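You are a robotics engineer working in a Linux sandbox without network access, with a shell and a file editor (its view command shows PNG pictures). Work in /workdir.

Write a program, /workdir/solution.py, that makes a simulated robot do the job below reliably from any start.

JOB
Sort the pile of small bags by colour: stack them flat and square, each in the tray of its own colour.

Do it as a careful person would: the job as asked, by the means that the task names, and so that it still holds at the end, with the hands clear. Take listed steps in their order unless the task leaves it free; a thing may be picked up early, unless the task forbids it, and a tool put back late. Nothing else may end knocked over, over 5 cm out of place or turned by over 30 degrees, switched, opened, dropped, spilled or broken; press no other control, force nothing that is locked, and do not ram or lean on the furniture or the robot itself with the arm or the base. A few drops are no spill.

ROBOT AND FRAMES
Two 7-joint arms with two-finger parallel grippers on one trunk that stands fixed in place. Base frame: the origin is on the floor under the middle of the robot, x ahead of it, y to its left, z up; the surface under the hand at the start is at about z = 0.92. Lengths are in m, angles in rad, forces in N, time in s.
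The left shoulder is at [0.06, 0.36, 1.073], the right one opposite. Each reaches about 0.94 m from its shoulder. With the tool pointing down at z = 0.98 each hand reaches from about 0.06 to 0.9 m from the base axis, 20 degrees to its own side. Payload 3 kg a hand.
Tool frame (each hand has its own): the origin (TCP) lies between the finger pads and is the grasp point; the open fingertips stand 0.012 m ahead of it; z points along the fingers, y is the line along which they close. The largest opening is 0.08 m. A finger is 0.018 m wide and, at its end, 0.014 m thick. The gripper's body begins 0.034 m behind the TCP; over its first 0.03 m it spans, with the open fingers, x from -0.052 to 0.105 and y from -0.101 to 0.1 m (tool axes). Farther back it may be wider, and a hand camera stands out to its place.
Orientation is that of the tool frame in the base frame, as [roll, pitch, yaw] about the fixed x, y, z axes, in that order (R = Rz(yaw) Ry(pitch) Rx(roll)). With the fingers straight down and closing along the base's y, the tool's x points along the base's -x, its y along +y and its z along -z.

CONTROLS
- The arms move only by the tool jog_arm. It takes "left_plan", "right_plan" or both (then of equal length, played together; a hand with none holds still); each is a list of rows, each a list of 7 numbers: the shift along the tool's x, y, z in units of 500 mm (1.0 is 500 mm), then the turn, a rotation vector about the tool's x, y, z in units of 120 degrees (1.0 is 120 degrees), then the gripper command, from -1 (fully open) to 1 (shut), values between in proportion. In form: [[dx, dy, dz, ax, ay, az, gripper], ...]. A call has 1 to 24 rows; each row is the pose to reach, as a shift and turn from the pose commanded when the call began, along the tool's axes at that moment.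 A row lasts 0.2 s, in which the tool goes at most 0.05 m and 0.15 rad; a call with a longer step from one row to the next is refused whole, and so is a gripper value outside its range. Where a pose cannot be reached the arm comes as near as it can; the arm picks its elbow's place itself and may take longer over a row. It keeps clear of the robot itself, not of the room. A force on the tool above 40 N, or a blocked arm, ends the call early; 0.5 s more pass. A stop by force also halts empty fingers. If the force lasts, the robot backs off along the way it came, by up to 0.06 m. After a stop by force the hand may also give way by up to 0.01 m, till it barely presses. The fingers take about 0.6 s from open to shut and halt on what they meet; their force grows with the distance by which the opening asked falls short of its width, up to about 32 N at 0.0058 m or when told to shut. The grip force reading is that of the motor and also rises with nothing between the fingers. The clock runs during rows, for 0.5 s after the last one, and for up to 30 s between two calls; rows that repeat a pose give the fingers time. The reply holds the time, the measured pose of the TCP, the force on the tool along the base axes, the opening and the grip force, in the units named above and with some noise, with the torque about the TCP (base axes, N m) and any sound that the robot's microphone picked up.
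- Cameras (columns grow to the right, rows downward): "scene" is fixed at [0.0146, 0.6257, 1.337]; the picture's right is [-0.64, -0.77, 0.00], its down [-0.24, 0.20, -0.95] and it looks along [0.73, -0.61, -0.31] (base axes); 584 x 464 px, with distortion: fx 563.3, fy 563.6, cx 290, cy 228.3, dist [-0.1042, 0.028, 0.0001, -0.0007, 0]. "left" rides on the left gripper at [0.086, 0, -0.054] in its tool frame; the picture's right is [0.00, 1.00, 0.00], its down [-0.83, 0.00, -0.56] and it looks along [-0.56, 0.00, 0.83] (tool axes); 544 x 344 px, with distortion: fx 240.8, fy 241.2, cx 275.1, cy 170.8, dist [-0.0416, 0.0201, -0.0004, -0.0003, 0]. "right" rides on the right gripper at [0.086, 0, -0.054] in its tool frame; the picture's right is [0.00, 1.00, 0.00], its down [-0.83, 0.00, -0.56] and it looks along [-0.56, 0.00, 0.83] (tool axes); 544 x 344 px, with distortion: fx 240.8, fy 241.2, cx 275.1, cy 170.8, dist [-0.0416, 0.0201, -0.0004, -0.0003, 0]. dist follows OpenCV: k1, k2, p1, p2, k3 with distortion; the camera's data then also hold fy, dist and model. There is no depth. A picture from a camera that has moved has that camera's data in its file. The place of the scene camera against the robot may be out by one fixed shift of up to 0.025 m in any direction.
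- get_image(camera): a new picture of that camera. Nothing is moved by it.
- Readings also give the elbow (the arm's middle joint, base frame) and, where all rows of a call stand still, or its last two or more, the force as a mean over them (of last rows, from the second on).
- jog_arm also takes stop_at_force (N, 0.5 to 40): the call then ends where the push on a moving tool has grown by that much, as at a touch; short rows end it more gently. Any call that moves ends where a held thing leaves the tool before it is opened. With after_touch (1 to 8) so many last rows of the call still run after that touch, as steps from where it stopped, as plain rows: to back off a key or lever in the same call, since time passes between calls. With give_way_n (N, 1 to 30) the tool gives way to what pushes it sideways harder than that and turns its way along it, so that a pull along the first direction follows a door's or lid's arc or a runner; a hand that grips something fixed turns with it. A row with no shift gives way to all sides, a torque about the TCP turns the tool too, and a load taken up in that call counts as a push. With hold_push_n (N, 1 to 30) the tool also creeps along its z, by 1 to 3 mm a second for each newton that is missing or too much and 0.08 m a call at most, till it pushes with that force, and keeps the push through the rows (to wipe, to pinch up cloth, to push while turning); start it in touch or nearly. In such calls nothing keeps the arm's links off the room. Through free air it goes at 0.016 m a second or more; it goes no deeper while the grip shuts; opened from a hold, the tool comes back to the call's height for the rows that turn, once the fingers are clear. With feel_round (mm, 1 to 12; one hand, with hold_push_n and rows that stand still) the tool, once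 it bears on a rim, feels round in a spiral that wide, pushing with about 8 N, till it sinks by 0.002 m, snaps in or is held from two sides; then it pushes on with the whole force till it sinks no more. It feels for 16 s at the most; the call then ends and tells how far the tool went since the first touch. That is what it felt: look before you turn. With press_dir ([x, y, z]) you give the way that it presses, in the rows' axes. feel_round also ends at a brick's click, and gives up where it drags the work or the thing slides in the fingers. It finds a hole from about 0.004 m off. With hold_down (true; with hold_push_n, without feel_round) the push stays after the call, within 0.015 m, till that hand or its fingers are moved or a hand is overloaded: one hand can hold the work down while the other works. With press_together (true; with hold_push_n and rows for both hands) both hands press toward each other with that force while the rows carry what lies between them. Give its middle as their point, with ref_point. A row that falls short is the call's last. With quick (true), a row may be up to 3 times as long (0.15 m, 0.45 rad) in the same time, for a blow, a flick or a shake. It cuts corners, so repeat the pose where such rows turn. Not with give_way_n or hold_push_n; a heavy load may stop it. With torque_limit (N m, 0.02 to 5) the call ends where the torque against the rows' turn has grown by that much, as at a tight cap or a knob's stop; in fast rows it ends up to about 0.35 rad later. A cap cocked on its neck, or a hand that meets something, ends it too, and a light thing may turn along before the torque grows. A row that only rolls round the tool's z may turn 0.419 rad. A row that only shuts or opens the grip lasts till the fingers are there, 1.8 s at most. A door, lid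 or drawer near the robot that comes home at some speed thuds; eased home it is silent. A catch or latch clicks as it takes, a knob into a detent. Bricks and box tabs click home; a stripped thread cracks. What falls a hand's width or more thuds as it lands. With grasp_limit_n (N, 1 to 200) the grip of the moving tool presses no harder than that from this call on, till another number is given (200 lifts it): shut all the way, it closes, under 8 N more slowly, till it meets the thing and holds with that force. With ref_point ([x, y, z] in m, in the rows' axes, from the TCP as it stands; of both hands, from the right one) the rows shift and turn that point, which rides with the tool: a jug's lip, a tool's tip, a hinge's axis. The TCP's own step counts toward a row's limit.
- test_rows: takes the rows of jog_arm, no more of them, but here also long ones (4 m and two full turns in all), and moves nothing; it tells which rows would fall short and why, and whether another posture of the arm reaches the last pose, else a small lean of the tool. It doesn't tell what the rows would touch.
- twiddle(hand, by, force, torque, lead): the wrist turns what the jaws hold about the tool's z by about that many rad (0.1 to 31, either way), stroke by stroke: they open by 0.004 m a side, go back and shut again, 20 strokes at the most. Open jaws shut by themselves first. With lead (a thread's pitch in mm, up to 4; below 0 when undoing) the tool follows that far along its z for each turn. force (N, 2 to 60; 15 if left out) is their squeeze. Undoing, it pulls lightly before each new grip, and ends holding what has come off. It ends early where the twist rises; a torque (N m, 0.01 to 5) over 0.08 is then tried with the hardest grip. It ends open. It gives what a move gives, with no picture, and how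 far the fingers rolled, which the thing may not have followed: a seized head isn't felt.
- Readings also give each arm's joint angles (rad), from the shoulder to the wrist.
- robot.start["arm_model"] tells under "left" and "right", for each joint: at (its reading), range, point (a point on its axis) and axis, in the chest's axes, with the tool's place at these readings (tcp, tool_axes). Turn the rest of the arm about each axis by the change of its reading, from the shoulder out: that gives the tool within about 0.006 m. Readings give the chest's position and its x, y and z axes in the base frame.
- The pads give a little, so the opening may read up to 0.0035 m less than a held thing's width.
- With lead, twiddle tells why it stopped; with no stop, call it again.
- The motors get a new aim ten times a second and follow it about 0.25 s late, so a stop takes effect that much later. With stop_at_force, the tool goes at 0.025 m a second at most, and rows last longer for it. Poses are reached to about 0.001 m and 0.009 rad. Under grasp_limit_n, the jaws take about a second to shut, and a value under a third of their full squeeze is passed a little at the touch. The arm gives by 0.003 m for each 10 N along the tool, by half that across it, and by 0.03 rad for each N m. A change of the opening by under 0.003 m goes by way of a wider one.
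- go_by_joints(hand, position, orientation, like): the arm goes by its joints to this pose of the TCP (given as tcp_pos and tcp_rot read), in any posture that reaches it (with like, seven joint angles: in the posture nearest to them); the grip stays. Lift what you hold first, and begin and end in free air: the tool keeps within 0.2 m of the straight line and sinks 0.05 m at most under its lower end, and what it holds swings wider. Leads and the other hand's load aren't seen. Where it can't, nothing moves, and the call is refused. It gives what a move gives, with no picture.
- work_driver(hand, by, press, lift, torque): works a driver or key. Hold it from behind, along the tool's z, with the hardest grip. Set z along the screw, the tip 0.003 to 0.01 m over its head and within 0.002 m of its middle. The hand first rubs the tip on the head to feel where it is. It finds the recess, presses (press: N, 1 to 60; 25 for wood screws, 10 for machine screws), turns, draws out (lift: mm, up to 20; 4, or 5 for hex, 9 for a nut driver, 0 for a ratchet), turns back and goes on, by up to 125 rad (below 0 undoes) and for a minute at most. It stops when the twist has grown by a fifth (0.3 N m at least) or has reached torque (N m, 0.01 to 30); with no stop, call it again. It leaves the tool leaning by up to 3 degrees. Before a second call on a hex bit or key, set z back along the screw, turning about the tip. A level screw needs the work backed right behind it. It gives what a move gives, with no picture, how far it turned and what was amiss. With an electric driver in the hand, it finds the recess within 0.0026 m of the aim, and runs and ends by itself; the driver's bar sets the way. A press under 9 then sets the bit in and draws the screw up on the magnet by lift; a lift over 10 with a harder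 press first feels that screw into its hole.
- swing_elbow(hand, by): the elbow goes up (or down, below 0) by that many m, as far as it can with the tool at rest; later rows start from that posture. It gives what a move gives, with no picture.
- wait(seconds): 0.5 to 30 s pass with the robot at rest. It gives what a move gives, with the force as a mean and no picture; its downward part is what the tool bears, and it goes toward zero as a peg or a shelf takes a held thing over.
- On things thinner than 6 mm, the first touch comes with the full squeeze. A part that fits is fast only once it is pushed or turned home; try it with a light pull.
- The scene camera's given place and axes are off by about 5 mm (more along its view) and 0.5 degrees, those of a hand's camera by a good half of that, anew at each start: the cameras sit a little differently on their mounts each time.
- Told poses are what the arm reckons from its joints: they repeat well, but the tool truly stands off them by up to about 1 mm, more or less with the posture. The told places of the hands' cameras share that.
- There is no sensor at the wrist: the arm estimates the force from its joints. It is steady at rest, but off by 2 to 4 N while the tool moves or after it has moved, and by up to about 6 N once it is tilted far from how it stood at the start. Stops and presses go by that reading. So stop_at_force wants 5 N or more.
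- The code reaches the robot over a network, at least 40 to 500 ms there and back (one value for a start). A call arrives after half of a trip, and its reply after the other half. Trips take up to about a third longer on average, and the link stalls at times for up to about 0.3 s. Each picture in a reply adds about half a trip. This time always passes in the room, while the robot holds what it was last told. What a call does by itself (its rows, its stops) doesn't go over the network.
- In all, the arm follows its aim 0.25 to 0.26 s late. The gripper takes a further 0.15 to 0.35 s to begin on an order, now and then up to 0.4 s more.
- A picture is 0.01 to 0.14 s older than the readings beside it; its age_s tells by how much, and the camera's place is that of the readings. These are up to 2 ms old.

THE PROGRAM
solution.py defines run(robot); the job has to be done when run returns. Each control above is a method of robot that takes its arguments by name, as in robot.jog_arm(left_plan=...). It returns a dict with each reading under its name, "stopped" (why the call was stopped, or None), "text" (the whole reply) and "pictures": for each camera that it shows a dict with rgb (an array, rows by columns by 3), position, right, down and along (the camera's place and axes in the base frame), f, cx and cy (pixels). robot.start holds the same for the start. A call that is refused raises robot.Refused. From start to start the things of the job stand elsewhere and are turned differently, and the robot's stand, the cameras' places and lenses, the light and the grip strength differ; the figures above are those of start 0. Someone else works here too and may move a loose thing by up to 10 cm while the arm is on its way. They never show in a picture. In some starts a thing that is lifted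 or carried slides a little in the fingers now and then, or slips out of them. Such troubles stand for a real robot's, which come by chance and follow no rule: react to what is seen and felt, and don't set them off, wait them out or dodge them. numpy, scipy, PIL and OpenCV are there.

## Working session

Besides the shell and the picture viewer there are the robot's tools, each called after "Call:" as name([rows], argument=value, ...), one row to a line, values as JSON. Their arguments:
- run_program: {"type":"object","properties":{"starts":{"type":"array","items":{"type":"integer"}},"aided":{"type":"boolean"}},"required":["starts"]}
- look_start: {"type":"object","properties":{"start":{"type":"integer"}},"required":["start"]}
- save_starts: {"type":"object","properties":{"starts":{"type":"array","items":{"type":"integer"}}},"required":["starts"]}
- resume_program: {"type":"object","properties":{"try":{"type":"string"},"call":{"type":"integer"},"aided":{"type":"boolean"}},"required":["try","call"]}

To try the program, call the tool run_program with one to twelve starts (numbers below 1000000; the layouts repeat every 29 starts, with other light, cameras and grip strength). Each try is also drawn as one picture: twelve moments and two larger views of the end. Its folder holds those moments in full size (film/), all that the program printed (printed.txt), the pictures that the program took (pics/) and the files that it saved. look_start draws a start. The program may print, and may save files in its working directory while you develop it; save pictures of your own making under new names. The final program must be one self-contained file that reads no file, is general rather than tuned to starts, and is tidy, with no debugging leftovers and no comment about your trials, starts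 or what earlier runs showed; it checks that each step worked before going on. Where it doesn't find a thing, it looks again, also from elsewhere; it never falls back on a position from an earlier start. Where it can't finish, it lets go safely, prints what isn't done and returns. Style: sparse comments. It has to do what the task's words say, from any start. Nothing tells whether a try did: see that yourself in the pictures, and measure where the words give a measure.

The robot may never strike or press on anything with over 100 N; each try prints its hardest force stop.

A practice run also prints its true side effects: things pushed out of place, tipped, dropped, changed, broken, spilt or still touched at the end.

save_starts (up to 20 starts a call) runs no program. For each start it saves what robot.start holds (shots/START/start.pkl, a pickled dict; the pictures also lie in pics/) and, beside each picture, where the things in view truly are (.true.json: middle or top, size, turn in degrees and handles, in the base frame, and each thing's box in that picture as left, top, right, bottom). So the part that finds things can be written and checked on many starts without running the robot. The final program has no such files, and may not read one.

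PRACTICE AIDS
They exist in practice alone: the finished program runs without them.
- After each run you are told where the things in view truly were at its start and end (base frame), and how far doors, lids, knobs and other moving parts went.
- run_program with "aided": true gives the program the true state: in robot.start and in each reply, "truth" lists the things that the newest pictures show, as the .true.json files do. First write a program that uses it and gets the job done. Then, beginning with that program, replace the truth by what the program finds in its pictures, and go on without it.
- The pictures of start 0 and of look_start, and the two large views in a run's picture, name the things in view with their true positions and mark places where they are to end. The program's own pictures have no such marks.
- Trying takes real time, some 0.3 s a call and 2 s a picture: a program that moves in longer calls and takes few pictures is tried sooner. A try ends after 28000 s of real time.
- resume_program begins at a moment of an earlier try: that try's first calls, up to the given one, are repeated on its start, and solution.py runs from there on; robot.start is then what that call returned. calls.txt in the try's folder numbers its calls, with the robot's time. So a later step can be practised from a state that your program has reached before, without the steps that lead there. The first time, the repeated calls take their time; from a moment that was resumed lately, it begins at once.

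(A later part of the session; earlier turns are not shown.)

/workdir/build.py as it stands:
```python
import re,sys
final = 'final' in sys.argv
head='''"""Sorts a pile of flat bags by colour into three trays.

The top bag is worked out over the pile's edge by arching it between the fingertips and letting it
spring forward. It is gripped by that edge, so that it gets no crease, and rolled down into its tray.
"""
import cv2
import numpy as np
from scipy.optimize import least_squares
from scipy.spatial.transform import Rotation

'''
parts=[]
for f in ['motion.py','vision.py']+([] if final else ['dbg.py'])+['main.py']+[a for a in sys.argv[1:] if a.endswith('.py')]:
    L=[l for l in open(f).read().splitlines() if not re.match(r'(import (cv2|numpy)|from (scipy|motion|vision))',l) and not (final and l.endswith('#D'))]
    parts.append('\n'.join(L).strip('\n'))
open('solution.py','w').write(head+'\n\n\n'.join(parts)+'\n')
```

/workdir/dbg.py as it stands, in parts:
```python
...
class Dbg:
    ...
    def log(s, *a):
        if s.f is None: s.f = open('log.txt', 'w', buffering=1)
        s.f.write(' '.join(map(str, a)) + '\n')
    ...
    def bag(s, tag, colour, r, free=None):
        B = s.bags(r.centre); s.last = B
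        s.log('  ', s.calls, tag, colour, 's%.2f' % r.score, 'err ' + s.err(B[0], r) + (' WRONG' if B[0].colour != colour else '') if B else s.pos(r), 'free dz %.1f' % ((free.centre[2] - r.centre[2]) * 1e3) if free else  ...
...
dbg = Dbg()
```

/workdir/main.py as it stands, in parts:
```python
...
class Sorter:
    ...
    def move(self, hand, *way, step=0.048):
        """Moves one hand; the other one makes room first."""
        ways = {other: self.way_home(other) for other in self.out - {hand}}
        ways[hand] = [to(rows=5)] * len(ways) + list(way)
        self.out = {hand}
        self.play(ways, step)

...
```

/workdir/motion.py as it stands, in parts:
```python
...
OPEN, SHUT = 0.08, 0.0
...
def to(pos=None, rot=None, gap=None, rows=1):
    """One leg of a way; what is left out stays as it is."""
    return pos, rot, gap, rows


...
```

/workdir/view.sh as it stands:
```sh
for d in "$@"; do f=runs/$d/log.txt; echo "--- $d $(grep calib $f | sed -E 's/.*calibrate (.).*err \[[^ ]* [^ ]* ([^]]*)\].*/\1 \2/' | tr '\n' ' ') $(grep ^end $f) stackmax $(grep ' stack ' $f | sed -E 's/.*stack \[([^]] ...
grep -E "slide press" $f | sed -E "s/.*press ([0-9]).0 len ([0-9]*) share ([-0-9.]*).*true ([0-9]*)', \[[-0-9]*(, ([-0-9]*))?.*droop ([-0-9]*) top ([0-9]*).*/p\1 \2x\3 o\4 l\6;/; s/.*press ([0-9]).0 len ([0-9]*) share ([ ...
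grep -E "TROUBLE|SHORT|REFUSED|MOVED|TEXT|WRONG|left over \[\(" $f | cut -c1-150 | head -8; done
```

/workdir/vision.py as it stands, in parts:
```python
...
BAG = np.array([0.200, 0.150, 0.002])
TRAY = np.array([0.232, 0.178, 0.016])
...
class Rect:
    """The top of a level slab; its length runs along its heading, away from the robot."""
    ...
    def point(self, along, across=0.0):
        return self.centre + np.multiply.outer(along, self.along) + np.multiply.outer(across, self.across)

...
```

Call:
run_program(starts=[7,204,206,207,209,211,212,214], aided=true)

```text
start 7: the program ran to its end; ended at 495 s after 197 calls; force stops 0; side effects: none; picture: runs/024_start7/film.png
truly, at the start (base frame, m): small blue bag middle [0.558, 0.245, 0.951], its own corners [[0.449, 0.321, 0.95], [0.448, 0.171, 0.95], [0.648, 0.169, 0.95], [0.649, 0.319, 0.95]], 100% lying open; small blue bag middle [0.557, 0.255, 0.957], its own corners [[0.45, 0.332, 0.957], [0.446, 0.183, 0.956], [0.646, 0.177, 0.956], [0.65, 0.327, 0.956]], 100% lying open; small blue bag middle [0.556, 0.242, 0.959], its own corners [[0.454, 0.327, 0.959], [0.44, 0.177, 0.958], [0.639, 0.159, 0.958], [0.653, 0.308, 0.958]], 100% lying open; small blue bag middle [0.559, 0.243, 0.967], its own corners [[0.455, 0.326, 0.967], [0.444, 0.177, 0.966], [0.643, 0.162, 0.966], [0.655, 0.311, 0.966]], 100% lying open; small red bag middle [0.556, 0.258, 0.953], its own corners [[0.443, 0.328, 0.952], [0.45, 0.178, 0.952], [0.649, 0.187, 0.952], [0.642, 0.337, 0.952]], 100% lying open; small red bag middle [0.56, 0.254, 0.961], its own corners [[0.452, 0.332, 0.961], [0.448, 0.182, 0.96], [0.648, 0.177, 0.96], [0.652, 0.327, 0.96]], 100% lying open; small red bag middle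 [0.559, 0.256, 0.965], its own corners [[0.452, 0.335, 0.964], [0.447, 0.185, 0.965], [0.647, 0.178, 0.964], [0.652, 0.328, 0.964]], 100% lying open; small red bag middle [0.556, 0.243, 0.971], its own corners [[0.455, 0.328, 0.971], [0.44, 0.179, 0.971], [0.639, 0.159, 0.97], [0.654, 0.308, 0.97]], 100% lying open; small green bag middle [0.555, 0.246, 0.955], its own corners [[0.442, 0.315, 0.954], [0.449, 0.165, 0.954], [0.649, 0.175, 0.954], [0.642, 0.325, 0.954]], 100% lying open; small green bag middle [0.558, 0.243, 0.963], its own corners [[0.445, 0.311, 0.963], [0.453, 0.162, 0.962], [0.653, 0.173, 0.962], [0.644, 0.323, 0.962]], 100% lying open; small green bag middle [0.561, 0.253, 0.969], its own corners [[0.459, 0.338, 0.969], [0.445, 0.189, 0.969], [0.644, 0.17, 0.968], [0.658, 0.319, 0.968]], 100% lying open; blue tray middle [0.827, 0.126, 0.928], turned -90.0 degrees; red tray middle [0.841, -0.07, 0.928], turned -88.0 degrees; green tray middle [0.827, 0.313, 0.928], turned -90.0 degrees; flask cup middle [0.7, -0.23, 1.152], turned -70.0 degrees; vacuum flask middle [0.7, -0.23, 1.046], turned -70.0 degrees
truly, at the end (base frame, m): small blue bag middle [0.836, 0.126, 0.931], its own corners [[0.726, 0.201, 0.931], [0.727, 0.051, 0.931], [0.927, 0.052, 0.931], [0.926, 0.202, 0.931]], 100% lying open; small blue bag middle [0.837, 0.125, 0.929], its own corners [[0.728, 0.201, 0.929], [0.727, 0.051, 0.929], [0.927, 0.049, 0.929], [0.928, 0.199, 0.929]], 100% lying open; small blue bag middle [0.836, 0.127, 0.927], its own corners [[0.726, 0.202, 0.927], [0.727, 0.052, 0.927], [0.927, 0.053, 0.927], [0.926, 0.203, 0.927]], 100% lying open; small blue bag middle [0.837, 0.125, 0.925], its own corners [[0.728, 0.201, 0.925], [0.727, 0.051, 0.925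], [0.927, 0.05, 0.925], [0.928, 0.199, 0.925]], 100% lying open; small red bag middle [0.853, -0.071, 0.931], its own corners [[0.742, 0.002, 0.931], [0.745, -0.148, 0.931], [0.945, -0.144, 0.931], [0.942, 0.005, 0.931]], 100% lying open; small red bag middle [0.854, -0.072, 0.929], its own corners [[0.743, 0.001, 0.929], [0.746, -0.149, 0.929], [0.946, -0.145, 0.929], [0.942, 0.005, 0.929]], 100% lying open; small red bag middle [0.854, -0.071, 0.927], its own corners [[0.742, 0.002, 0.927], [0.746, -0.148, 0.927], [0.946, -0.144, 0.927], [0.942, 0.006, 0.927]], 100% lying open; small red bag middle [0.854, -0.07, 0.925], its own corners [[0.742, 0.001, 0.925], [0.748, -0.149, 0.925], [0.947, -0.142, 0.925], [0.942, 0.008, 0.925]], 100% lying open; small green bag middle [0.836, 0.314, 0.929], its own corners [[0.727, 0.39, 0.929], [0.726, 0.24, 0.929], [0.926, 0.238, 0.929], [0.927, 0.388, 0.929]], 100% lying open; small green bag middle [0.836, 0.313, 0.927], its own corners [[0.728, 0.389, 0.927], [0.726, 0.239, 0.927], [0.926, 0.237, 0.927], [0.928, 0.387, 0.927]], 100% lying open; small green bag middle [0.836, 0.313, 0.925], its own corners [[0.726, 0.387, 0.925], [0.728, 0.237, 0.925], [0.928, 0.239, 0.925], [0.926, 0.389, 0.925]], 100% lying open; blue tray middle [0.827, 0.126, 0.928], turned -90.0 degrees; red tray middle [0.841, -0.07, 0.928], turned -88.0 degrees; green tray middle [0.827, 0.313, 0.928], turned -90.0 degrees; red memory card middle [0.564, 0.505, 0.944], turned -90.0 degrees; orange battery middle [0.614, 0.505, 0.952], turned -90.0 degrees
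truly, parts that move: stationery drawer slides from 0 (shut) to 250 (open) mm: 0 at the start, 0 to 0 on the way, 0 at the end

start 204: the program ran to its end; ended at 440 s after 176 calls; force stops 0; side effects: none; picture: runs/024_start204/film.png
truly, at the start (base frame, m): small blue bag middle [0.588, -0.08, 0.951], its own corners [[0.499, 0.018, 0.95], [0.464, -0.127, 0.95], [0.659, -0.174, 0.95], [0.693, -0.028, 0.95]], 100% lying open; small blue bag middle [0.589, -0.07, 0.957], its own corners [[0.502, 0.03, 0.957], [0.465, -0.116, 0.956], [0.659, -0.165, 0.956], [0.696, -0.02, 0.956]], 100% lying open; small blue bag middle [0.585, -0.082, 0.959], its own corners [[0.505, 0.023, 0.959], [0.458, -0.12, 0.958], [0.648, -0.182, 0.958], [0.695, -0.039, 0.958]], 100% lying open; small blue bag middle [0.588, -0.082, 0.967], its own corners [[0.506, 0.022, 0.967], [0.462, -0.121, 0.966], [0.653, -0.18, 0.966], [0.697, -0.036, 0.966]], 100% lying open; small red bag middle [0.588, -0.067, 0.953], its own corners [[0.494, 0.026, 0.952], [0.467, -0.121, 0.952], [0.664, -0.156, 0.952], [0.691, -0.009, 0.952]], 100% lying open; small red bag middle [0.592, -0.071, 0.961], its own corners [[0.504, 0.028, 0.961], [0.467, -0.117, 0.96], [0.661, -0.166, 0.96], [0.698, -0.021, 0.96]], 100% lying open; small red bag middle [0.591, -0.069, 0.965], its own corners [[0.504, 0.031, 0.964], [0.466, -0.114, 0.965], [0.66, -0.164, 0.964], [0.698, -0.019, 0.964]], 100% lying open; small red bag middle [0.586, -0.082, 0.971], its own corners [[0.506, 0.024, 0.971], [0.458, -0.118, 0.971], [0.648, -0.182, 0.97], [0.695, -0.039, 0.97]], 100% lying open; small green bag middle [0.585, -0.078, 0.955], its own corners [[0.49, 0.014, 0.954], [0.464, -0.133, 0.954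], [0.661, -0.168, 0.954], [0.687, -0.02, 0.954]], 100% lying open; small green bag middle [0.588, -0.082, 0.963], its own corners [[0.492, 0.01, 0.963], [0.467, -0.138, 0.962], [0.664, -0.171, 0.962], [0.69, -0.023, 0.962]], 100% lying open; small green bag middle [0.593, -0.072, 0.969], its own corners [[0.512, 0.033, 0.969], [0.466, -0.11, 0.969], [0.656, -0.172, 0.968], [0.702, -0.029, 0.968]], 100% lying open; blue tray middle [0.827, -0.074, 0.928], turned -90.0 degrees; red tray middle [0.822, -0.272, 0.928], turned -89.0 degrees; green tray middle [0.827, 0.113, 0.928], turned -90.0 degrees; flask cup middle [0.7, -0.43, 1.152], turned -70.0 degrees; vacuum flask middle [0.7, -0.43, 1.046], turned -70.0 degrees
truly, at the end (base frame, m): small blue bag middle [0.838, -0.076, 0.931], its own corners [[0.728, -0.001, 0.931], [0.728, -0.15, 0.931], [0.928, -0.151, 0.931], [0.928, -0.001, 0.931]], 100% lying open; small blue bag middle [0.836, -0.074, 0.929], its own corners [[0.725, -0.001, 0.929], [0.728, -0.151, 0.929], [0.928, -0.148, 0.929], [0.925, 0.002, 0.929]], 100% lying open; small blue bag middle [0.836, -0.074, 0.927], its own corners [[0.726, 0.0, 0.927], [0.727, -0.15, 0.927], [0.927, -0.149, 0.927], [0.926, 0.001, 0.927]], 100% lying open; small blue bag middle [0.836, -0.075, 0.925], its own corners [[0.726, 0.0, 0.925], [0.727, -0.15, 0.925], [0.927, -0.149, 0.925], [0.926, 0.001, 0.925]], 100% lying open; small red bag middle [0.831, -0.273, 0.931], its own corners [[0.719, -0.201, 0.931], [0.724, -0.351, 0.931], [0.923, -0.346, 0.931], [0.919, -0.196, 0.931]], 100% lying open; small red bag middle [0.831, -0.272, 0.929], its own corners [[0.719, -0.2, 0.929], [0.723, -0.35, 0.929], [0.923, -0.344, 0.929], [0.919, -0.195, 0.929]], 100% lying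 open; small red bag middle [0.832, -0.271, 0.927], its own corners [[0.72, -0.201, 0.927], [0.726, -0.351, 0.927], [0.926, -0.343, 0.927], [0.92, -0.193, 0.927]], 100% lying open; small red bag middle [0.834, -0.273, 0.925], its own corners [[0.722, -0.2, 0.925], [0.726, -0.35, 0.925], [0.926, -0.345, 0.925], [0.922, -0.196, 0.925]], 100% lying open; small green bag middle [0.834, 0.113, 0.929], its own corners [[0.725, 0.188, 0.929], [0.725, 0.038, 0.929], [0.925, 0.038, 0.929], [0.925, 0.188, 0.929]], 100% lying open; small green bag middle [0.837, 0.112, 0.927], its own corners [[0.728, 0.188, 0.927], [0.726, 0.038, 0.927], [0.926, 0.036, 0.927], [0.928, 0.186, 0.927]], 100% lying open; small green bag middle [0.836, 0.113, 0.925], its own corners [[0.727, 0.189, 0.925], [0.725, 0.039, 0.925], [0.925, 0.037, 0.925], [0.927, 0.187, 0.925]], 100% lying open; blue tray middle [0.827, -0.074, 0.928], turned -90.0 degrees; red tray middle [0.822, -0.272, 0.928], turned -89.0 degrees; green tray middle [0.827, 0.113, 0.928], turned -90.0 degrees; flask cup middle [0.7, -0.43, 1.152], turned -70.0 degrees; grey lid middle [0.56, 0.395, 0.931], turned -90.0 degrees
truly, parts that move: stationery drawer slides from 0 (shut) to 250 (open) mm: 0 at the start, 0 to 0 on the way, 0 at the end

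start 206: the program ran to its end; ended at 507 s after 192 calls; force stops 0; side effects: none; picture: runs/024_start206/film.png
truly, at the start (base frame, m): small blue bag middle [0.508, 0.105, 0.951], its own corners [[0.418, 0.203, 0.95], [0.384, 0.057, 0.95], [0.579, 0.012, 0.95], [0.613, 0.158, 0.95]], 100% lying open; small blue bag middle [0.509, 0.115, 0.957], its own corners [[0.421, 0.214, 0.957], [0.385, 0.068, 0.956], [0.579, 0.02, 0.956], [0.615, 0.166, 0.956]], 100% lying open; small blue bag middle [0.505, 0.103, 0.959], its own corners [[0.423, 0.207, 0.959], [0.378, 0.064, 0.958], [0.569, 0.004, 0.958], [0.614, 0.147, 0.958]], 100% lying open; small blue bag middle [0.508, 0.103, 0.967], its own corners [[0.424, 0.207, 0.967], [0.382, 0.063, 0.966], [0.573, 0.006, 0.966], [0.616, 0.149, 0.966]], 100% lying open; small red bag middle [0.508, 0.118, 0.953], its own corners [[0.413, 0.211, 0.952], [0.387, 0.063, 0.952], [0.584, 0.029, 0.952], [0.61, 0.177, 0.952]], 100% lying open; small red bag middle [0.511, 0.114, 0.961], its own corners [[0.423, 0.213, 0.961], [0.387, 0.067, 0.96], [0.581, 0.019, 0.96], [0.617, 0.165, 0.96]], 100% lying open; small red bag middle [0.511, 0.116, 0.965], its own corners [[0.423, 0.216, 0.964], [0.386, 0.07, 0.965], [0.58, 0.021, 0.964], [0.617, 0.167, 0.964]], 100% lying open; small red bag middle [0.505, 0.103, 0.971], its own corners [[0.425, 0.209, 0.971], [0.378, 0.066, 0.971], [0.568, 0.004, 0.97], [0.615, 0.146, 0.97]], 100% lying open; small green bag middle [0.505, 0.107, 0.955], its own corners [[0.409, 0.199, 0.954], [0.384, 0.051, 0.954], [0.582, 0.018, 0.954], [0.607, 0.166, 0.954]], 100% lying open; small green bag middle [0.507, 0.103, 0.963], its own corners [[0.411, 0.194, 0.963], [0.387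, 0.046, 0.962], [0.585, 0.014, 0.962], [0.609, 0.162, 0.962]], 100% lying open; small green bag middle [0.512, 0.113, 0.969], its own corners [[0.431, 0.217, 0.969], [0.385, 0.074, 0.969], [0.576, 0.014, 0.968], [0.621, 0.156, 0.968]], 100% lying open; blue tray middle [0.777, 0.026, 0.928], turned -90.0 degrees; red tray middle [0.782, -0.173, 0.928], turned -91.0 degrees; green tray middle [0.777, 0.213, 0.928], turned -90.0 degrees; flask cup middle [0.65, -0.33, 1.152], turned -70.0 degrees; orange battery middle [0.564, 0.405, 0.952], turned -90.0 degrees
truly, at the end (base frame, m): small blue bag middle [0.789, 0.026, 0.931], its own corners [[0.68, 0.101, 0.931], [0.68, -0.049, 0.931], [0.88, -0.048, 0.931], [0.88, 0.102, 0.931]], 100% lying open; small blue bag middle [0.787, 0.026, 0.929], its own corners [[0.677, 0.1, 0.929], [0.679, -0.05, 0.929], [0.879, -0.048, 0.929], [0.877, 0.102, 0.929]], 100% lying open; small blue bag middle [0.789, 0.026, 0.927], its own corners [[0.679, 0.1, 0.927], [0.68, -0.05, 0.927], [0.88, -0.049, 0.927], [0.879, 0.101, 0.927]], 100% lying open; small blue bag middle [0.788, 0.028, 0.925], its own corners [[0.678, 0.101, 0.925], [0.68, -0.049, 0.925], [0.88, -0.046, 0.925], [0.878, 0.104, 0.925]], 100% lying open; small red bag middle [0.797, -0.175, 0.931], its own corners [[0.688, -0.098, 0.931], [0.686, -0.248, 0.931], [0.886, -0.251, 0.931], [0.888, -0.101, 0.931]], 100% lying open; small red bag middle [0.794, -0.174, 0.929], its own corners [[0.685, -0.097, 0.929], [0.683, -0.247, 0.929], [0.883, -0.25, 0.929], [0.885, -0.1, 0.929]], 100% lying open; small red bag middle [0.795, -0.174, 0.927], its own corners [[0.686, -0.099, 0.927], [0.686, -0.249, 0.927], [0.886, -0.249, 0.927], [0.886, -0.099, 0.927]], 100% lying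 open; small red bag middle [0.796, -0.174, 0.925], its own corners [[0.687, -0.097, 0.925], [0.685, -0.247, 0.925], [0.885, -0.25, 0.925], [0.887, -0.1, 0.925]], 100% lying open; small green bag middle [0.788, 0.212, 0.929], its own corners [[0.679, 0.288, 0.929], [0.678, 0.138, 0.929], [0.878, 0.136, 0.929], [0.879, 0.286, 0.929]], 100% lying open; small green bag middle [0.787, 0.213, 0.927], its own corners [[0.677, 0.288, 0.927], [0.677, 0.138, 0.927], [0.877, 0.137, 0.927], [0.877, 0.287, 0.927]], 100% lying open; small green bag middle [0.789, 0.213, 0.925], its own corners [[0.68, 0.288, 0.925], [0.679, 0.138, 0.925], [0.879, 0.137, 0.925], [0.88, 0.287, 0.925]], 100% lying open; blue tray middle [0.777, 0.026, 0.928], turned -90.0 degrees; red tray middle [0.782, -0.173, 0.928], turned -91.0 degrees; green tray middle [0.777, 0.213, 0.928], turned -90.0 degrees; flask cup middle [0.65, -0.33, 1.152], turned -70.0 degrees; red memory card middle [0.514, 0.405, 0.944], turned -90.0 degrees
truly, parts that move: stationery drawer slides from 0 (shut) to 250 (open) mm: 0 at the start, 0 to 0 on the way, 0 at the end

start 207: the program ran to its end; ended at 458 s after 186 calls; force stops 0; side effects: none; picture: runs/024_start207/film.png
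truly, at the start (base frame, m): small blue bag middle [0.549, 0.032, 0.951], its own corners [[0.43, 0.091, 0.95], [0.451, -0.057, 0.95], [0.649, -0.031, 0.95], [0.629, 0.118, 0.95]], 100% lying open; small blue bag middle [0.547, 0.041, 0.957], its own corners [[0.429, 0.103, 0.957], [0.447, -0.046, 0.956], [0.646, -0.022, 0.956], [0.628, 0.127, 0.956]], 100% lying open; small blue bag middle [0.547, 0.029, 0.959], its own corners [[0.434, 0.098, 0.959], [0.442, -0.052, 0.958], [0.642, -0.041, 0.958], [0.634, 0.108, 0.958]], 100% lying open; small blue bag middle [0.55, 0.03, 0.967], its own corners [[0.435, 0.097, 0.967], [0.446, -0.052, 0.966], [0.645, -0.038, 0.966], [0.635, 0.111, 0.966]], 100% lying open; small red bag middle [0.545, 0.044, 0.953], its own corners [[0.423, 0.097, 0.952], [0.451, -0.05, 0.952], [0.648, -0.012, 0.952], [0.619, 0.135, 0.952]], 100% lying open; small red bag middle [0.549, 0.041, 0.961], its own corners [[0.432, 0.102, 0.961], [0.449, -0.046, 0.96], [0.648, -0.023, 0.96], [0.63, 0.126, 0.96]], 100% lying open; small red bag middle [0.548, 0.043, 0.965], its own corners [[0.431, 0.105, 0.964], [0.448, -0.044, 0.965], [0.647, -0.021, 0.964], [0.629, 0.128, 0.964]], 100% lying open; small red bag middle [0.547, 0.029, 0.971], its own corners [[0.435, 0.099, 0.971], [0.441, -0.05, 0.971], [0.641, -0.042, 0.97], [0.635, 0.108, 0.97]], 100% lying open; small green bag middle [0.546, 0.032, 0.955], its own corners [[0.424, 0.084, 0.954], [0.453, -0.063, 0.954], [0.649, -0.024, 0.954], [0.62, 0.123, 0.954]], 100% lying open; small green bag middle [0.55, 0.03, 0.963], its own corners [[0.427, 0.081, 0.963], [0.457, -0.066, 0.962], [0.653, -0.026, 0.962], [0.623, 0.121, 0.962]], 100% lying open; small green bag middle [0.551, 0.04, 0.969],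 its own corners [[0.438, 0.11, 0.969], [0.445, -0.04, 0.969], [0.645, -0.03, 0.968], [0.637, 0.12, 0.968]], 100% lying open; blue tray middle [0.827, -0.074, 0.928], turned -90.0 degrees; red tray middle [0.827, -0.261, 0.928], turned -90.0 degrees; green tray middle [0.827, 0.113, 0.928], turned -90.0 degrees; flask cup middle [0.7, -0.43, 1.152], turned -70.0 degrees; vacuum flask middle [0.7, -0.43, 1.046], turned -70.0 degrees
truly, at the end (base frame, m): small blue bag middle [0.835, -0.075, 0.931], its own corners [[0.726, 0.001, 0.931], [0.726, -0.149, 0.931], [0.926, -0.15, 0.931], [0.926, 0.0, 0.931]], 100% lying open; small blue bag middle [0.836, -0.076, 0.929], its own corners [[0.725, -0.002, 0.929], [0.728, -0.152, 0.929], [0.928, -0.149, 0.929], [0.925, 0.0, 0.929]], 100% lying open; small blue bag middle [0.835, -0.075, 0.927], its own corners [[0.726, 0.001, 0.927], [0.725, -0.149, 0.927], [0.925, -0.151, 0.927], [0.926, -0.001, 0.927]], 100% lying open; small blue bag middle [0.835, -0.074, 0.925], its own corners [[0.725, 0.0, 0.925], [0.727, -0.15, 0.925], [0.927, -0.148, 0.925], [0.925, 0.002, 0.925]], 100% lying open; small red bag middle [0.838, -0.261, 0.931], its own corners [[0.727, -0.186, 0.931], [0.729, -0.336, 0.931], [0.929, -0.335, 0.931], [0.927, -0.185, 0.931]], 100% lying open; small red bag middle [0.837, -0.26, 0.929], its own corners [[0.728, -0.185, 0.929], [0.727, -0.334, 0.929], [0.927, -0.336, 0.929], [0.928, -0.186, 0.929]], 100% lying open; small red bag middle [0.836, -0.261, 0.927], its own corners [[0.726, -0.186, 0.927], [0.727, -0.336, 0.927], [0.927, -0.335, 0.927], [0.926, -0.185, 0.927]], 100% lying open; small red bag middle [0.836, -0.26, 0.925], its own corners [[0.726, -0.187, 0.925], [0.728, -0.337, 0.925],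 [0.928, -0.334, 0.925], [0.926, -0.184, 0.925]], 100% lying open; small green bag middle [0.837, 0.115, 0.929], its own corners [[0.726, 0.189, 0.929], [0.728, 0.039, 0.929], [0.928, 0.041, 0.929], [0.926, 0.191, 0.929]], 100% lying open; small green bag middle [0.835, 0.112, 0.927], its own corners [[0.727, 0.189, 0.927], [0.725, 0.039, 0.927], [0.925, 0.036, 0.927], [0.927, 0.186, 0.927]], 100% lying open; small green bag middle [0.834, 0.113, 0.925], its own corners [[0.725, 0.188, 0.925], [0.725, 0.038, 0.925], [0.925, 0.038, 0.925], [0.925, 0.188, 0.925]], 100% lying open; blue tray middle [0.827, -0.074, 0.928], turned -90.0 degrees; red tray middle [0.827, -0.261, 0.928], turned -90.0 degrees; green tray middle [0.827, 0.113, 0.928], turned -90.0 degrees; flask cup middle [0.7, -0.43, 1.152], turned -70.0 degrees; grey lid middle [0.56, 0.395, 0.931], turned -90.0 degrees
truly, parts that move: stationery drawer slides from 0 (shut) to 250 (open) mm: 0 at the start, 0 to 0 on the way, 0 at the end

start 209: the program ran to its end; ended at 504 s after 184 calls; force stops 0; side effects: none; picture: runs/024_start209/film.png
truly, at the start (base frame, m): small blue bag middle [0.579, 0.095, 0.951], its own corners [[0.446, 0.09, 0.95], [0.535, -0.031, 0.95], [0.696, 0.088, 0.95], [0.607, 0.209, 0.95]], 100% lying open; small blue bag middle [0.572, 0.102, 0.957], its own corners [[0.439, 0.099, 0.957], [0.527, -0.022, 0.956], [0.689, 0.094, 0.956], [0.602, 0.216, 0.956]], 100% lying open; small blue bag middle [0.579, 0.091, 0.959], its own corners [[0.446, 0.097, 0.959], [0.526, -0.03, 0.958], [0.695, 0.076, 0.958], [0.616, 0.203, 0.958]], 100% lying open; small blue bag middle [0.58, 0.094, 0.967], its own corners [[0.448, 0.098, 0.967], [0.529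, -0.028, 0.966], [0.697, 0.08, 0.966], [0.616, 0.206, 0.966]], 100% lying open; small red bag middle [0.569, 0.104, 0.953], its own corners [[0.437, 0.091, 0.952], [0.533, -0.024, 0.952], [0.686, 0.104, 0.952], [0.59, 0.219, 0.952]], 100% lying open; small red bag middle [0.572, 0.104, 0.965], its own corners [[0.44, 0.102, 0.964], [0.527, -0.02, 0.965], [0.69, 0.096, 0.964], [0.603, 0.218, 0.964]], 100% lying open; small red bag middle [0.579, 0.092, 0.971], its own corners [[0.446, 0.099, 0.971], [0.524, -0.029, 0.971], [0.695, 0.075, 0.97], [0.617, 0.203, 0.97]], 100% lying open; small green bag middle [0.576, 0.094, 0.955], its own corners [[0.444, 0.081, 0.954], [0.54, -0.034, 0.954], [0.693, 0.094, 0.954], [0.597, 0.209, 0.954]], 100% lying open; small green bag middle [0.58, 0.093, 0.963], its own corners [[0.448, 0.08, 0.963], [0.545, -0.035, 0.962], [0.698, 0.095, 0.962], [0.601, 0.209, 0.962]], 100% lying open; small green bag middle [0.576, 0.103, 0.969], its own corners [[0.444, 0.11, 0.969], [0.523, -0.018, 0.969], [0.693, 0.087, 0.968], [0.614, 0.215, 0.968]], 100% lying open; blue tray middle [0.827, -0.024, 0.928], turned -90.0 degrees; red tray middle [0.827, -0.211, 0.928], turned -90.0 degrees; green tray middle [0.827, 0.163, 0.928], turned -90.0 degrees; flask cup middle [0.7, -0.38, 1.152], turned -70.0 degrees; vacuum flask middle [0.7, -0.38, 1.046], turned -70.0 degrees; orange battery middle [0.614, 0.355, 0.952], turned -90.0 degrees
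truly, at the end (base frame, m): small blue bag middle [0.836, -0.025, 0.931], its own corners [[0.727, 0.051, 0.931], [0.726, -0.099, 0.931], [0.926, -0.101, 0.931], [0.927, 0.049, 0.931]], 100% lying open; small blue bag middle [0.835, -0.023, 0.929], its own corners [[0.726, 0.052, 0.929], [0.725, -0.098, 0.929], [0.925, -0.098, 0.929], [0.926, 0.051, 0.929]], 100% lying open; small blue bag middle [0.836, -0.024, 0.927], its own corners [[0.726, 0.05, 0.927], [0.727, -0.1, 0.927], [0.927, -0.098, 0.927], [0.926, 0.052, 0.927]], 100% lying open; small blue bag middle [0.835, -0.023, 0.925], its own corners [[0.726, 0.051, 0.925], [0.726, -0.098, 0.925], [0.926, -0.097, 0.925], [0.926, 0.053, 0.925]], 100% lying open; small red bag middle [0.835, -0.21, 0.931], its own corners [[0.726, -0.134, 0.931], [0.725, -0.284, 0.931], [0.925, -0.286, 0.931], [0.926, -0.136, 0.931]], 100% lying open; small red bag middle [0.836, -0.211, 0.929], its own corners [[0.727, -0.137, 0.929], [0.727, -0.287, 0.929], [0.927, -0.286, 0.929], [0.927, -0.136, 0.929]], 100% lying open; small red bag middle [0.837, -0.21, 0.927], its own corners [[0.727, -0.135, 0.927], [0.728, -0.285, 0.927], [0.928, -0.284, 0.927], [0.927, -0.134, 0.927]], 100% lying open; small red bag middle [0.836, -0.211, 0.925], its own corners [[0.727, -0.135, 0.925], [0.727, -0.285, 0.925], [0.927, -0.286, 0.925], [0.927, -0.136, 0.925]], 100% lying open; small green bag middle [0.837, 0.162, 0.929], its own corners [[0.728, 0.237, 0.929], [0.727, 0.087, 0.929], [0.927, 0.086, 0.929], [0.928, 0.236, 0.929]], 100% lying open; small green bag middle [0.835, 0.162, 0.927], its own corners [[0.726, 0.238, 0.927], [0.725, 0.088, 0.927], [0.925, 0.086, 0.927], [0.926, 0.236, 0.927]], 100% lying open; small green bag middle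 [0.835, 0.164, 0.925], its own corners [[0.725, 0.237, 0.925], [0.726, 0.087, 0.925], [0.926, 0.09, 0.925], [0.925, 0.24, 0.925]], 100% lying open; blue tray middle [0.827, -0.024, 0.928], turned -90.0 degrees; red tray middle [0.827, -0.211, 0.928], turned -90.0 degrees; green tray middle [0.827, 0.163, 0.928], turned -90.0 degrees; flask cup middle [0.7, -0.38, 1.152], turned -70.0 degrees; grey lid middle [0.56, 0.445, 0.931], turned -90.0 degrees

start 211: the program ran to its end; ended at 473 s after 182 calls; force stops 0; side effects: none; picture: runs/024_start211/film.png
truly, at the start (base frame, m): small blue bag middle [0.528, 0.062, 0.951], its own corners [[0.43, 0.152, 0.95], [0.409, 0.004, 0.95], [0.607, -0.025, 0.95], [0.628, 0.124, 0.95]], 100% lying open; small blue bag middle [0.529, 0.072, 0.957], its own corners [[0.432, 0.164, 0.957], [0.409, 0.016, 0.956], [0.606, -0.016, 0.956], [0.63, 0.132, 0.956]], 100% lying open; small blue bag middle [0.526, 0.06, 0.959], its own corners [[0.436, 0.157, 0.959], [0.402, 0.011, 0.958], [0.597, -0.034, 0.958], [0.631, 0.113, 0.958]], 100% lying open; small blue bag middle [0.529, 0.061, 0.967], its own corners [[0.437, 0.157, 0.967], [0.406, 0.01, 0.966], [0.602, -0.031, 0.966], [0.633, 0.115, 0.966]], 100% lying open; small red bag middle [0.527, 0.076, 0.953], its own corners [[0.425, 0.16, 0.952], [0.412, 0.01, 0.952], [0.611, -0.007, 0.952], [0.624, 0.142, 0.952]], 100% lying open; small red bag middle [0.531, 0.071, 0.961], its own corners [[0.435, 0.163, 0.961], [0.411, 0.014, 0.96], [0.608, -0.017, 0.96], [0.632, 0.131, 0.96]], 100% lying open; small red bag middle [0.53, 0.074, 0.965], its own corners [[0.435, 0.165, 0.964], [0.41, 0.017, 0.965], [0.607, -0.015, 0.964], [0.632, 0.133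, 0.964]], 100% lying open; small red bag middle [0.526, 0.06, 0.971], its own corners [[0.437, 0.159, 0.971], [0.402, 0.013, 0.971], [0.597, -0.034, 0.97], [0.631, 0.112, 0.97]], 100% lying open; small green bag middle [0.525, 0.064, 0.955], its own corners [[0.422, 0.147, 0.954], [0.41, -0.002, 0.954], [0.609, -0.019, 0.954], [0.622, 0.131, 0.954]], 100% lying open; small green bag middle [0.528, 0.06, 0.963], its own corners [[0.425, 0.143, 0.963], [0.413, -0.006, 0.962], [0.613, -0.022, 0.962], [0.624, 0.128, 0.962]], 100% lying open; small green bag middle [0.532, 0.07, 0.969], its own corners [[0.443, 0.168, 0.969], [0.409, 0.022, 0.969], [0.604, -0.023, 0.968], [0.637, 0.123, 0.968]], 100% lying open; blue tray middle [0.827, 0.026, 0.928], turned -90.0 degrees; red tray middle [0.827, -0.161, 0.928], turned -90.0 degrees; green tray middle [0.827, 0.213, 0.928], turned -90.0 degrees; flask cup middle [0.7, -0.33, 1.152], turned -70.0 degrees; vacuum flask middle [0.7, -0.33, 1.046], turned -70.0 degrees
truly, at the end (base frame, m): small blue bag middle [0.838, 0.025, 0.931], its own corners [[0.729, 0.1, 0.931], [0.729, -0.05, 0.931], [0.929, -0.05, 0.931], [0.929, 0.1, 0.931]], 100% lying open; small blue bag middle [0.837, 0.026, 0.929], its own corners [[0.728, 0.101, 0.929], [0.727, -0.049, 0.929], [0.927, -0.049, 0.929], [0.928, 0.1, 0.929]], 100% lying open; small blue bag middle [0.836, 0.026, 0.927], its own corners [[0.726, 0.1, 0.927], [0.727, -0.05, 0.927], [0.927, -0.049, 0.927], [0.926, 0.101, 0.927]], 100% lying open; small blue bag middle [0.838, 0.027, 0.925], its own corners [[0.729, 0.102, 0.925], [0.728, -0.048, 0.925], [0.928, -0.049, 0.925], [0.929, 0.101, 0.925]], 100% lying open; small red bag middle [0.837, -0.161, 0.931], its own corners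 [[0.727, -0.087, 0.931], [0.728, -0.237, 0.931], [0.928, -0.235, 0.931], [0.927, -0.086, 0.931]], 100% lying open; small red bag middle [0.838, -0.161, 0.929], its own corners [[0.728, -0.086, 0.929], [0.728, -0.236, 0.929], [0.928, -0.237, 0.929], [0.928, -0.087, 0.929]], 100% lying open; small red bag middle [0.838, -0.161, 0.927], its own corners [[0.728, -0.087, 0.927], [0.729, -0.237, 0.927], [0.929, -0.235, 0.927], [0.928, -0.085, 0.927]], 100% lying open; small red bag middle [0.838, -0.161, 0.925], its own corners [[0.728, -0.086, 0.925], [0.729, -0.236, 0.925], [0.929, -0.235, 0.925], [0.928, -0.086, 0.925]], 100% lying open; small green bag middle [0.837, 0.212, 0.929], its own corners [[0.727, 0.287, 0.929], [0.727, 0.137, 0.929], [0.927, 0.137, 0.929], [0.927, 0.286, 0.929]], 100% lying open; small green bag middle [0.835, 0.212, 0.927], its own corners [[0.727, 0.288, 0.927], [0.725, 0.138, 0.927], [0.925, 0.136, 0.927], [0.927, 0.286, 0.927]], 100% lying open; small green bag middle [0.836, 0.213, 0.925], its own corners [[0.725, 0.287, 0.925], [0.727, 0.137, 0.925], [0.927, 0.139, 0.925], [0.925, 0.289, 0.925]], 100% lying open; blue tray middle [0.827, 0.026, 0.928], turned -90.0 degrees; red tray middle [0.827, -0.161, 0.928], turned -90.0 degrees; green tray middle [0.827, 0.213, 0.928], turned -90.0 degrees; flask cup middle [0.7, -0.33, 1.152], turned -70.0 degrees; red memory card middle [0.564, 0.405, 0.944], turned -90.0 degrees
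truly, parts that move: stationery drawer slides from 0 (shut) to 250 (open) mm: 0 at the start, 0 to 0 on the way, 0 at the end

start 212: the program ran to its end; ended at 464 s after 193 calls; force stops 0; side effects: none; picture: runs/024_start212/film.png
truly, at the start (base frame, m): small blue bag middle [0.55, 0.073, 0.951], its own corners [[0.421, 0.105, 0.95], [0.474, -0.035, 0.95], [0.661, 0.035, 0.95], [0.609, 0.175, 0.95]], 100% lying open; small blue bag middle [0.546, 0.082, 0.957], its own corners [[0.418, 0.116, 0.957], [0.468, -0.025, 0.956], [0.656, 0.042, 0.956], [0.606, 0.183, 0.956]], 100% lying open; small blue bag middle [0.549, 0.07, 0.959], its own corners [[0.424, 0.112, 0.959], [0.464, -0.032, 0.958], [0.657, 0.022, 0.958], [0.616, 0.167, 0.958]], 100% lying open; small blue bag middle [0.551, 0.072, 0.967], its own corners [[0.425, 0.112, 0.967], [0.468, -0.031, 0.966], [0.659, 0.026, 0.966], [0.616, 0.17, 0.966]], 100% lying open; small red bag middle [0.543, 0.085, 0.953], its own corners [[0.413, 0.109, 0.952], [0.473, -0.028, 0.952], [0.656, 0.052, 0.952], [0.596, 0.19, 0.952]], 100% lying open; small red bag middle [0.548, 0.082, 0.961], its own corners [[0.42, 0.117, 0.961], [0.47, -0.025, 0.96], [0.659, 0.042, 0.96], [0.609, 0.183, 0.96]], 100% lying open; small red bag middle [0.547, 0.084, 0.965], its own corners [[0.419, 0.119, 0.964], [0.468, -0.023, 0.965], [0.657, 0.043, 0.964], [0.607, 0.185, 0.964]], 100% lying open; small red bag middle [0.549, 0.071, 0.971], its own corners [[0.424, 0.114, 0.971], [0.463, -0.03, 0.971], [0.656, 0.022, 0.97], [0.617, 0.167, 0.97]], 100% lying open; small green bag middle [0.547, 0.073, 0.955], its own corners [[0.416, 0.097, 0.954], [0.477, -0.04, 0.954], [0.66, 0.041, 0.954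], [0.599, 0.178, 0.954]], 100% lying open; small green bag middle [0.551, 0.071, 0.963], its own corners [[0.42, 0.095, 0.963], [0.482, -0.042, 0.962], [0.664, 0.04, 0.962], [0.603, 0.177, 0.962]], 100% lying open; small green bag middle [0.55, 0.082, 0.969], its own corners [[0.424, 0.125, 0.969], [0.465, -0.019, 0.969], [0.657, 0.035, 0.968], [0.617, 0.179, 0.968]], 100% lying open; blue tray middle [0.827, 0.026, 0.928], turned -90.0 degrees; red tray middle [0.833, -0.169, 0.928], turned -89.0 degrees; green tray middle [0.827, 0.213, 0.928], turned -90.0 degrees; flask cup middle [0.7, -0.33, 1.152], turned -70.0 degrees; vacuum flask middle [0.7, -0.33, 1.046], turned -70.0 degrees
truly, at the end (base frame, m): small blue bag middle [0.837, 0.028, 0.931], its own corners [[0.727, 0.103, 0.931], [0.728, -0.047, 0.931], [0.928, -0.046, 0.931], [0.927, 0.104, 0.931]], 100% lying open; small blue bag middle [0.836, 0.028, 0.929], its own corners [[0.727, 0.103, 0.929], [0.727, -0.047, 0.929], [0.927, -0.046, 0.929], [0.927, 0.104, 0.929]], 100% lying open; small blue bag middle [0.837, 0.028, 0.927], its own corners [[0.726, 0.101, 0.927], [0.729, -0.049, 0.927], [0.929, -0.045, 0.927], [0.926, 0.104, 0.927]], 100% lying open; small blue bag middle [0.838, 0.026, 0.925], its own corners [[0.728, 0.1, 0.925], [0.729, -0.05, 0.925], [0.929, -0.048, 0.925], [0.928, 0.102, 0.925]], 100% lying open; small red bag middle [0.841, -0.169, 0.931], its own corners [[0.73, -0.096, 0.931], [0.733, -0.246, 0.931], [0.933, -0.242, 0.931], [0.93, -0.093, 0.931]], 100% lying open; small red bag middle [0.841, -0.168, 0.929], its own corners [[0.731, -0.094, 0.929], [0.732, -0.244, 0.929], [0.932, -0.242, 0.929], [0.931, -0.092, 0.929]], 100% lying open; small red bag middle [0.842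, -0.168, 0.927], its own corners [[0.732, -0.094, 0.927], [0.734, -0.244, 0.927], [0.934, -0.242, 0.927], [0.932, -0.092, 0.927]], 100% lying open; small red bag middle [0.843, -0.168, 0.925], its own corners [[0.733, -0.094, 0.925], [0.735, -0.244, 0.925], [0.935, -0.242, 0.925], [0.933, -0.092, 0.925]], 100% lying open; small green bag middle [0.835, 0.213, 0.929], its own corners [[0.727, 0.289, 0.929], [0.725, 0.139, 0.929], [0.925, 0.136, 0.929], [0.927, 0.286, 0.929]], 100% lying open; small green bag middle [0.837, 0.214, 0.927], its own corners [[0.727, 0.289, 0.927], [0.728, 0.139, 0.927], [0.928, 0.14, 0.927], [0.927, 0.29, 0.927]], 100% lying open; small green bag middle [0.837, 0.212, 0.925], its own corners [[0.727, 0.286, 0.925], [0.728, 0.137, 0.925], [0.928, 0.138, 0.925], [0.927, 0.288, 0.925]], 100% lying open; blue tray middle [0.827, 0.026, 0.928], turned -90.0 degrees; red tray middle [0.833, -0.169, 0.928], turned -89.0 degrees; green tray middle [0.827, 0.213, 0.928], turned -90.0 degrees; flask cup middle [0.7, -0.33, 1.152], turned -70.0 degrees; red memory card middle [0.564, 0.405, 0.944], turned -90.0 degrees

start 214: the program ran to its end; ended at 488 s after 184 calls; force stops 0; side effects: none; picture: runs/024_start214/film.png
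truly, at the start (base frame, m): small blue bag middle [0.502, 0.01, 0.957], its own corners [[0.424, 0.117, 0.957], [0.374, -0.024, 0.956], [0.562, -0.091, 0.956], [0.612, 0.051, 0.956]], 100% lying open; small blue bag middle [0.497, -0.002, 0.959], its own corners [[0.426, 0.111, 0.959], [0.367, -0.027, 0.958], [0.551, -0.106, 0.958], [0.61, 0.032, 0.958]], 100% lying open; small blue bag middle [0.5, -0.001, 0.967], its own corners [[0.427, 0.11, 0.967], [0.37, -0.029, 0.966], [0.555, -0.105, 0.966], [0.612, 0.034, 0.966]], 100% lying open; small red bag middle [0.501, 0.014, 0.953], its own corners [[0.415, 0.115, 0.952], [0.376, -0.03, 0.952], [0.569, -0.082, 0.952], [0.608, 0.062, 0.952]], 100% lying open; small red bag middle [0.504, 0.009, 0.961], its own corners [[0.426, 0.116, 0.961], [0.376, -0.025, 0.96], [0.564, -0.092, 0.96], [0.614, 0.049, 0.96]], 100% lying open; small red bag middle [0.504, 0.011, 0.965], its own corners [[0.426, 0.119, 0.964], [0.375, -0.022, 0.965], [0.564, -0.09, 0.964], [0.614, 0.051, 0.964]], 100% lying open; small red bag middle [0.497, -0.001, 0.971], its own corners [[0.427, 0.112, 0.971], [0.367, -0.025, 0.971], [0.55, -0.106, 0.97], [0.61, 0.031, 0.97]], 100% lying open; small green bag middle [0.497, 0.002, 0.955], its own corners [[0.411, 0.103, 0.954], [0.372, -0.042, 0.954], [0.565, -0.094, 0.954], [0.604, 0.051, 0.954]], 100% lying open; small green bag middle [0.499, -0.002, 0.963], its own corners [[0.412, 0.099, 0.963], [0.374, -0.046, 0.962], [0.568, -0.097, 0.962], [0.606, 0.048, 0.962]], 100% lying open; small green bag middle [0.505, 0.008, 0.969], its own corners [[0.434, 0.12, 0.969], [0.375, -0.018, 0.969], [0.559, -0.097, 0.968], [0.618, 0.041, 0.968]], 100% lying open; blue tray middle [0.777, 0.026, 0.928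], turned -90.0 degrees; red tray middle [0.788, -0.169, 0.928], turned -92.0 degrees; green tray middle [0.777, 0.213, 0.928], turned -90.0 degrees; flask cup middle [0.65, -0.33, 1.152], turned -70.0 degrees; red memory card middle [0.514, 0.405, 0.944], turned -90.0 degrees; orange battery middle [0.564, 0.405, 0.952], turned -90.0 degrees
truly, at the end (base frame, m): small blue bag middle [0.787, 0.027, 0.931], its own corners [[0.677, 0.101, 0.931], [0.678, -0.049, 0.931], [0.878, -0.048, 0.931], [0.877, 0.102, 0.931]], 100% lying open; small blue bag middle [0.786, 0.027, 0.929], its own corners [[0.676, 0.101, 0.929], [0.676, -0.049, 0.929], [0.876, -0.048, 0.929], [0.876, 0.102, 0.929]], 100% lying open; small blue bag middle [0.785, 0.025, 0.927], its own corners [[0.676, 0.1, 0.927], [0.675, -0.049, 0.927], [0.875, -0.05, 0.927], [0.876, 0.1, 0.927]], 100% lying open; small blue bag middle [0.785, 0.025, 0.925], its own corners [[0.676, 0.101, 0.925], [0.675, -0.049, 0.925], [0.875, -0.05, 0.925], [0.876, 0.099, 0.925]], 100% lying open; small red bag middle [0.797, -0.17, 0.931], its own corners [[0.689, -0.092, 0.931], [0.685, -0.242, 0.931], [0.885, -0.247, 0.931], [0.889, -0.097, 0.931]], 100% lying open; small red bag middle [0.795, -0.171, 0.929], its own corners [[0.689, -0.091, 0.929], [0.683, -0.241, 0.929], [0.883, -0.249, 0.929], [0.889, -0.099, 0.929]], 100% lying open; small red bag middle [0.796, -0.17, 0.927], its own corners [[0.69, -0.091, 0.927], [0.684, -0.241, 0.927], [0.884, -0.248, 0.927], [0.89, -0.099, 0.927]], 100% lying open; small red bag middle [0.797, -0.171, 0.925], its own corners [[0.69, -0.092, 0.925], [0.685, -0.242, 0.925], [0.885, -0.248, 0.925], [0.89, -0.098, 0.925]], 100% lying open; small green bag middle [0.784, 0.212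, 0.929], its own corners [[0.676, 0.288, 0.929], [0.674, 0.138, 0.929], [0.874, 0.135, 0.929], [0.876, 0.285, 0.929]], 100% lying open; small green bag middle [0.786, 0.213, 0.927], its own corners [[0.678, 0.289, 0.927], [0.676, 0.139, 0.927], [0.876, 0.137, 0.927], [0.878, 0.287, 0.927]], 100% lying open; small green bag middle [0.784, 0.211, 0.925], its own corners [[0.676, 0.289, 0.925], [0.673, 0.139, 0.925], [0.873, 0.135, 0.925], [0.876, 0.285, 0.925]], 100% lying open; blue tray middle [0.777, 0.026, 0.928], turned -90.0 degrees; red tray middle [0.788, -0.169, 0.928], turned -92.0 degrees; green tray middle [0.777, 0.213, 0.928], turned -90.0 degrees; flask cup middle [0.65, -0.33, 1.152], turned -70.0 degrees; red memory card middle [0.514, 0.405, 0.944], turned -90.0 degrees
truly, parts that move: stationery drawer slides from 0 (shut) to 250 (open) mm: 0 at the start, 0 to 0 on the way, 0 at the end
```

```bash
cd /workdir && bash view.sh $(ls runs | grep ^024)
```

```text
--- 024_start204 l -2.0 r -2.2  end 440.2 stackmax -4 3  n 11
p2 28x1.04 o29 l0; p2 30x0.89 o22 l0; p2 30x0.96 o27 l1; p2 30x0.97 o27 l0; p2 30x0.90 o25 l1; p2 6x0.66 o30 l1; p2 30x0.95 o26 l1; p2 30x0.92 o30 l3; p2 30x1.12 o36 l3; p2 26x1.05 o33 l5; p2 27x1.09 o32 l-1; p2 26x1.06 o1000 l; 
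--- 024_start206 l -0.8 r -1.4  end 506.8 stackmax -3 4  n 11
p2 27x0.54 o14 l0; p3 12x1.19 o30 l0; p2 30x0.20 o2 l2; p3 25x1.01 o28 l2; p2 28x0.44 o8 l0; p3 16x1.03 o24 l0; p2 29x0.51 o12 l0; p3 14x0.86 o24 l0; p2 30x0.88 o23 l0; p2 6x0.87 o29 l0; p2 30x0.95 o24 l0; p2 29x0.60 o17 l1; p2 11x0.89 o29 l2; p2 29x0.97 o28 l1; p2 26x0.97 o27 l0; p2 26x0.99 o37 l9; p2 26x0.99 o1000 l; 
--- 024_start207 l -2.0 r -1.4  end 457.7 stackmax -4 3  n 11
p2 27x0.96 o25 l0; p2 30x0.80 o19 l1; p2 7x0.89 o26 l0; p2 27x0.37 o7 l0; p3 17x1.11 o27 l1; p2 29x0.82 o21 l0; p2 5x1.32 o28 l0; p2 30x0.93 o27 l2; p2 30x0.83 o23 l3; p2 6x0.71 o28 l3; p2 30x0.95 o29 l2; p2 30x1.00 o34 l5; p2 26x1.04 o33 l5; p2 27x1.00 o37 l7; p2 26x1.04 o1000 l; 
!! REFUSED go_by_joints
--- 024_start209 l -1.3 r -1.9  end 503.6 stackmax -4 2  n 11
p2 27x0.79 o21 l0; p2 6x0.88 o26 l0; p2 30x0.40 o8 l1; p3 19x1.03 o28 l1; p2 29x0.25 o4 l0; p3 22x0.98 o26 l0; p2 29x0.87 o24 l0; p2 30x0.97 o26 l0; p2 30x0.69 o18 l1; p2 9x0.78 o26 l2; p2 29x0.86 o26 l2; p2 30x0.90 o27 l1; p2 26x1.13 o37 l6; p2 26x0.96 o33 l6; p2 26x0.73 o1000 l; p2 7x1.19 o1000 l; 
--- 024_start211 l -2.1 r -2.2  end 473.0 stackmax -4 2  n 11
p2 27x0.98 o26 l0; p2 30x0.69 o18 l1; p2 10x0.98 o28 l1; p2 27x0.86 o20 l0; p2 29x0.83 o22 l0; p2 30x0.96 o28 l2; p2 30x0.95 o26 l2; p2 29x1.00 o27 l-2; p2 29x1.01 o29 l0; p2 26x1.09 o32 l2; p2 27x1.07 o32 l2; p2 26x1.12 o1000 l; 
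--- 024_start212 l -1.3 r -1.6  end 464.4 stackmax -3 4  n 11
p2 27x1.01 o27 l0; p2 30x0.25 o3 l2; p3 23x0.81 o22 l2; p2 29x0.40 o7 l0; p3 17x0.99 o25 l1; p2 30x0.75 o21 l1; p2 7x0.93 o27 l1; p2 30x0.98 o27 l1; p2 30x0.40 o9 l1; p3 18x1.00 o29 l2; p2 29x0.84 o28 l5; p2 29x0.99 o31 l4; p2 26x1.10 o34 l4; p2 27x1.00 o32 l3; p2 26x1.13 o1000 l; 
--- 024_start214 l -3.1 r -3.1  end 487.5 stackmax -6 3  n 11
p2 28x1.02 o29 l0; p2 27x0.70 o15 l1; p2 8x1.24 o25 l1; p2 26x0.95 o21 l0; p2 29x1.05 o28 l0; p2 30x0.94 o27 l0; p2 30x0.97 o27 l0; p2 27x1.10 o31 l0; p2 29x0.99 o29 l1; p2 26x1.00 o33 l4; p2 27x1.03 o28 l-2; p2 27x1.01 o1000 l; 
--- 024_start7 l -0.3 r -0.6  end 495.0 stackmax -4 3  n 11
p2 27x0.32 o9 l1; p3 18x1.01 o27 l0; p2 30x0.66 o16 l1; p2 11x1.10 o28 l1; p2 28x0.36 o7 l0; p3 18x1.02 o25 l0; p2 28x1.03 o25 l0; p2 30x0.64 o19 l2; p2 13x1.05 o32 l2; p2 30x0.74 o17 l-1; p2 8x0.84 o24 l-1; p2 29x0.54 o14 l0; p3 13x0.98 o29 l0; p2 29x1.01 o30 l1; p2 26x0.95 o29 l2; p2 27x1.01 o36 l5; p2 26x1.02 o1000 l; 
```

```bash
cd /workdir && cat > e15.py <<'E'
Base = Sorter
class Sorter(Base):
    did = set()
    def once(s, tag, n):
        if sum(s.stacked.values()) == n and tag not in s.did:
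            s.did.add(tag); dbg.log('!! INJECT', tag); return True
    def grip(s, hand, bag):
        if s.once('miss', 0): bag = Rect(bag.point(-0.025), bag.yaw, BAG)
        return Base.grip(s, hand, bag)
    def slide_out(s, hand, before, colour, bag):
        if s.once('double', 3): return bag
        return Base.slide_out(s, hand, before, colour, bag)
    def top_bag(s, hand):
        if s.once('pile', 2): s.pile = Rect(s.pile.centre + [0.05, -0.08, 0], s.pile.yaw + 0.2, BAG)
        return Base.top_bag(s, hand)
    def hover(s, hand, colour, *first):
        if s.once('tray', 1): t = s.trays[colour]; s.trays[colour] = Rect(t.centre + [-0.05, -0.07, 0], t.yaw + 0.15, TRAY)
        if s.once('tray2', 4): t = s.trays[colour]; s.trays[colour] = Rect(t.centre + [0.02, 0.08, 0], t.yaw - 0.1, TRAY)
        if s.once('drop', 6):
            k = 1 + (s.pile.centre[0] > 0.54)
            s.move(hand, *first[:k], to(gap=0.02), to(), to(gap=SHUT), to()); first = first[k:]
        return Base.hover(s, hand, colour, *first)
E
python3 build.py e15.py && python3 -c "import solution"
```

```text
(no output)
```

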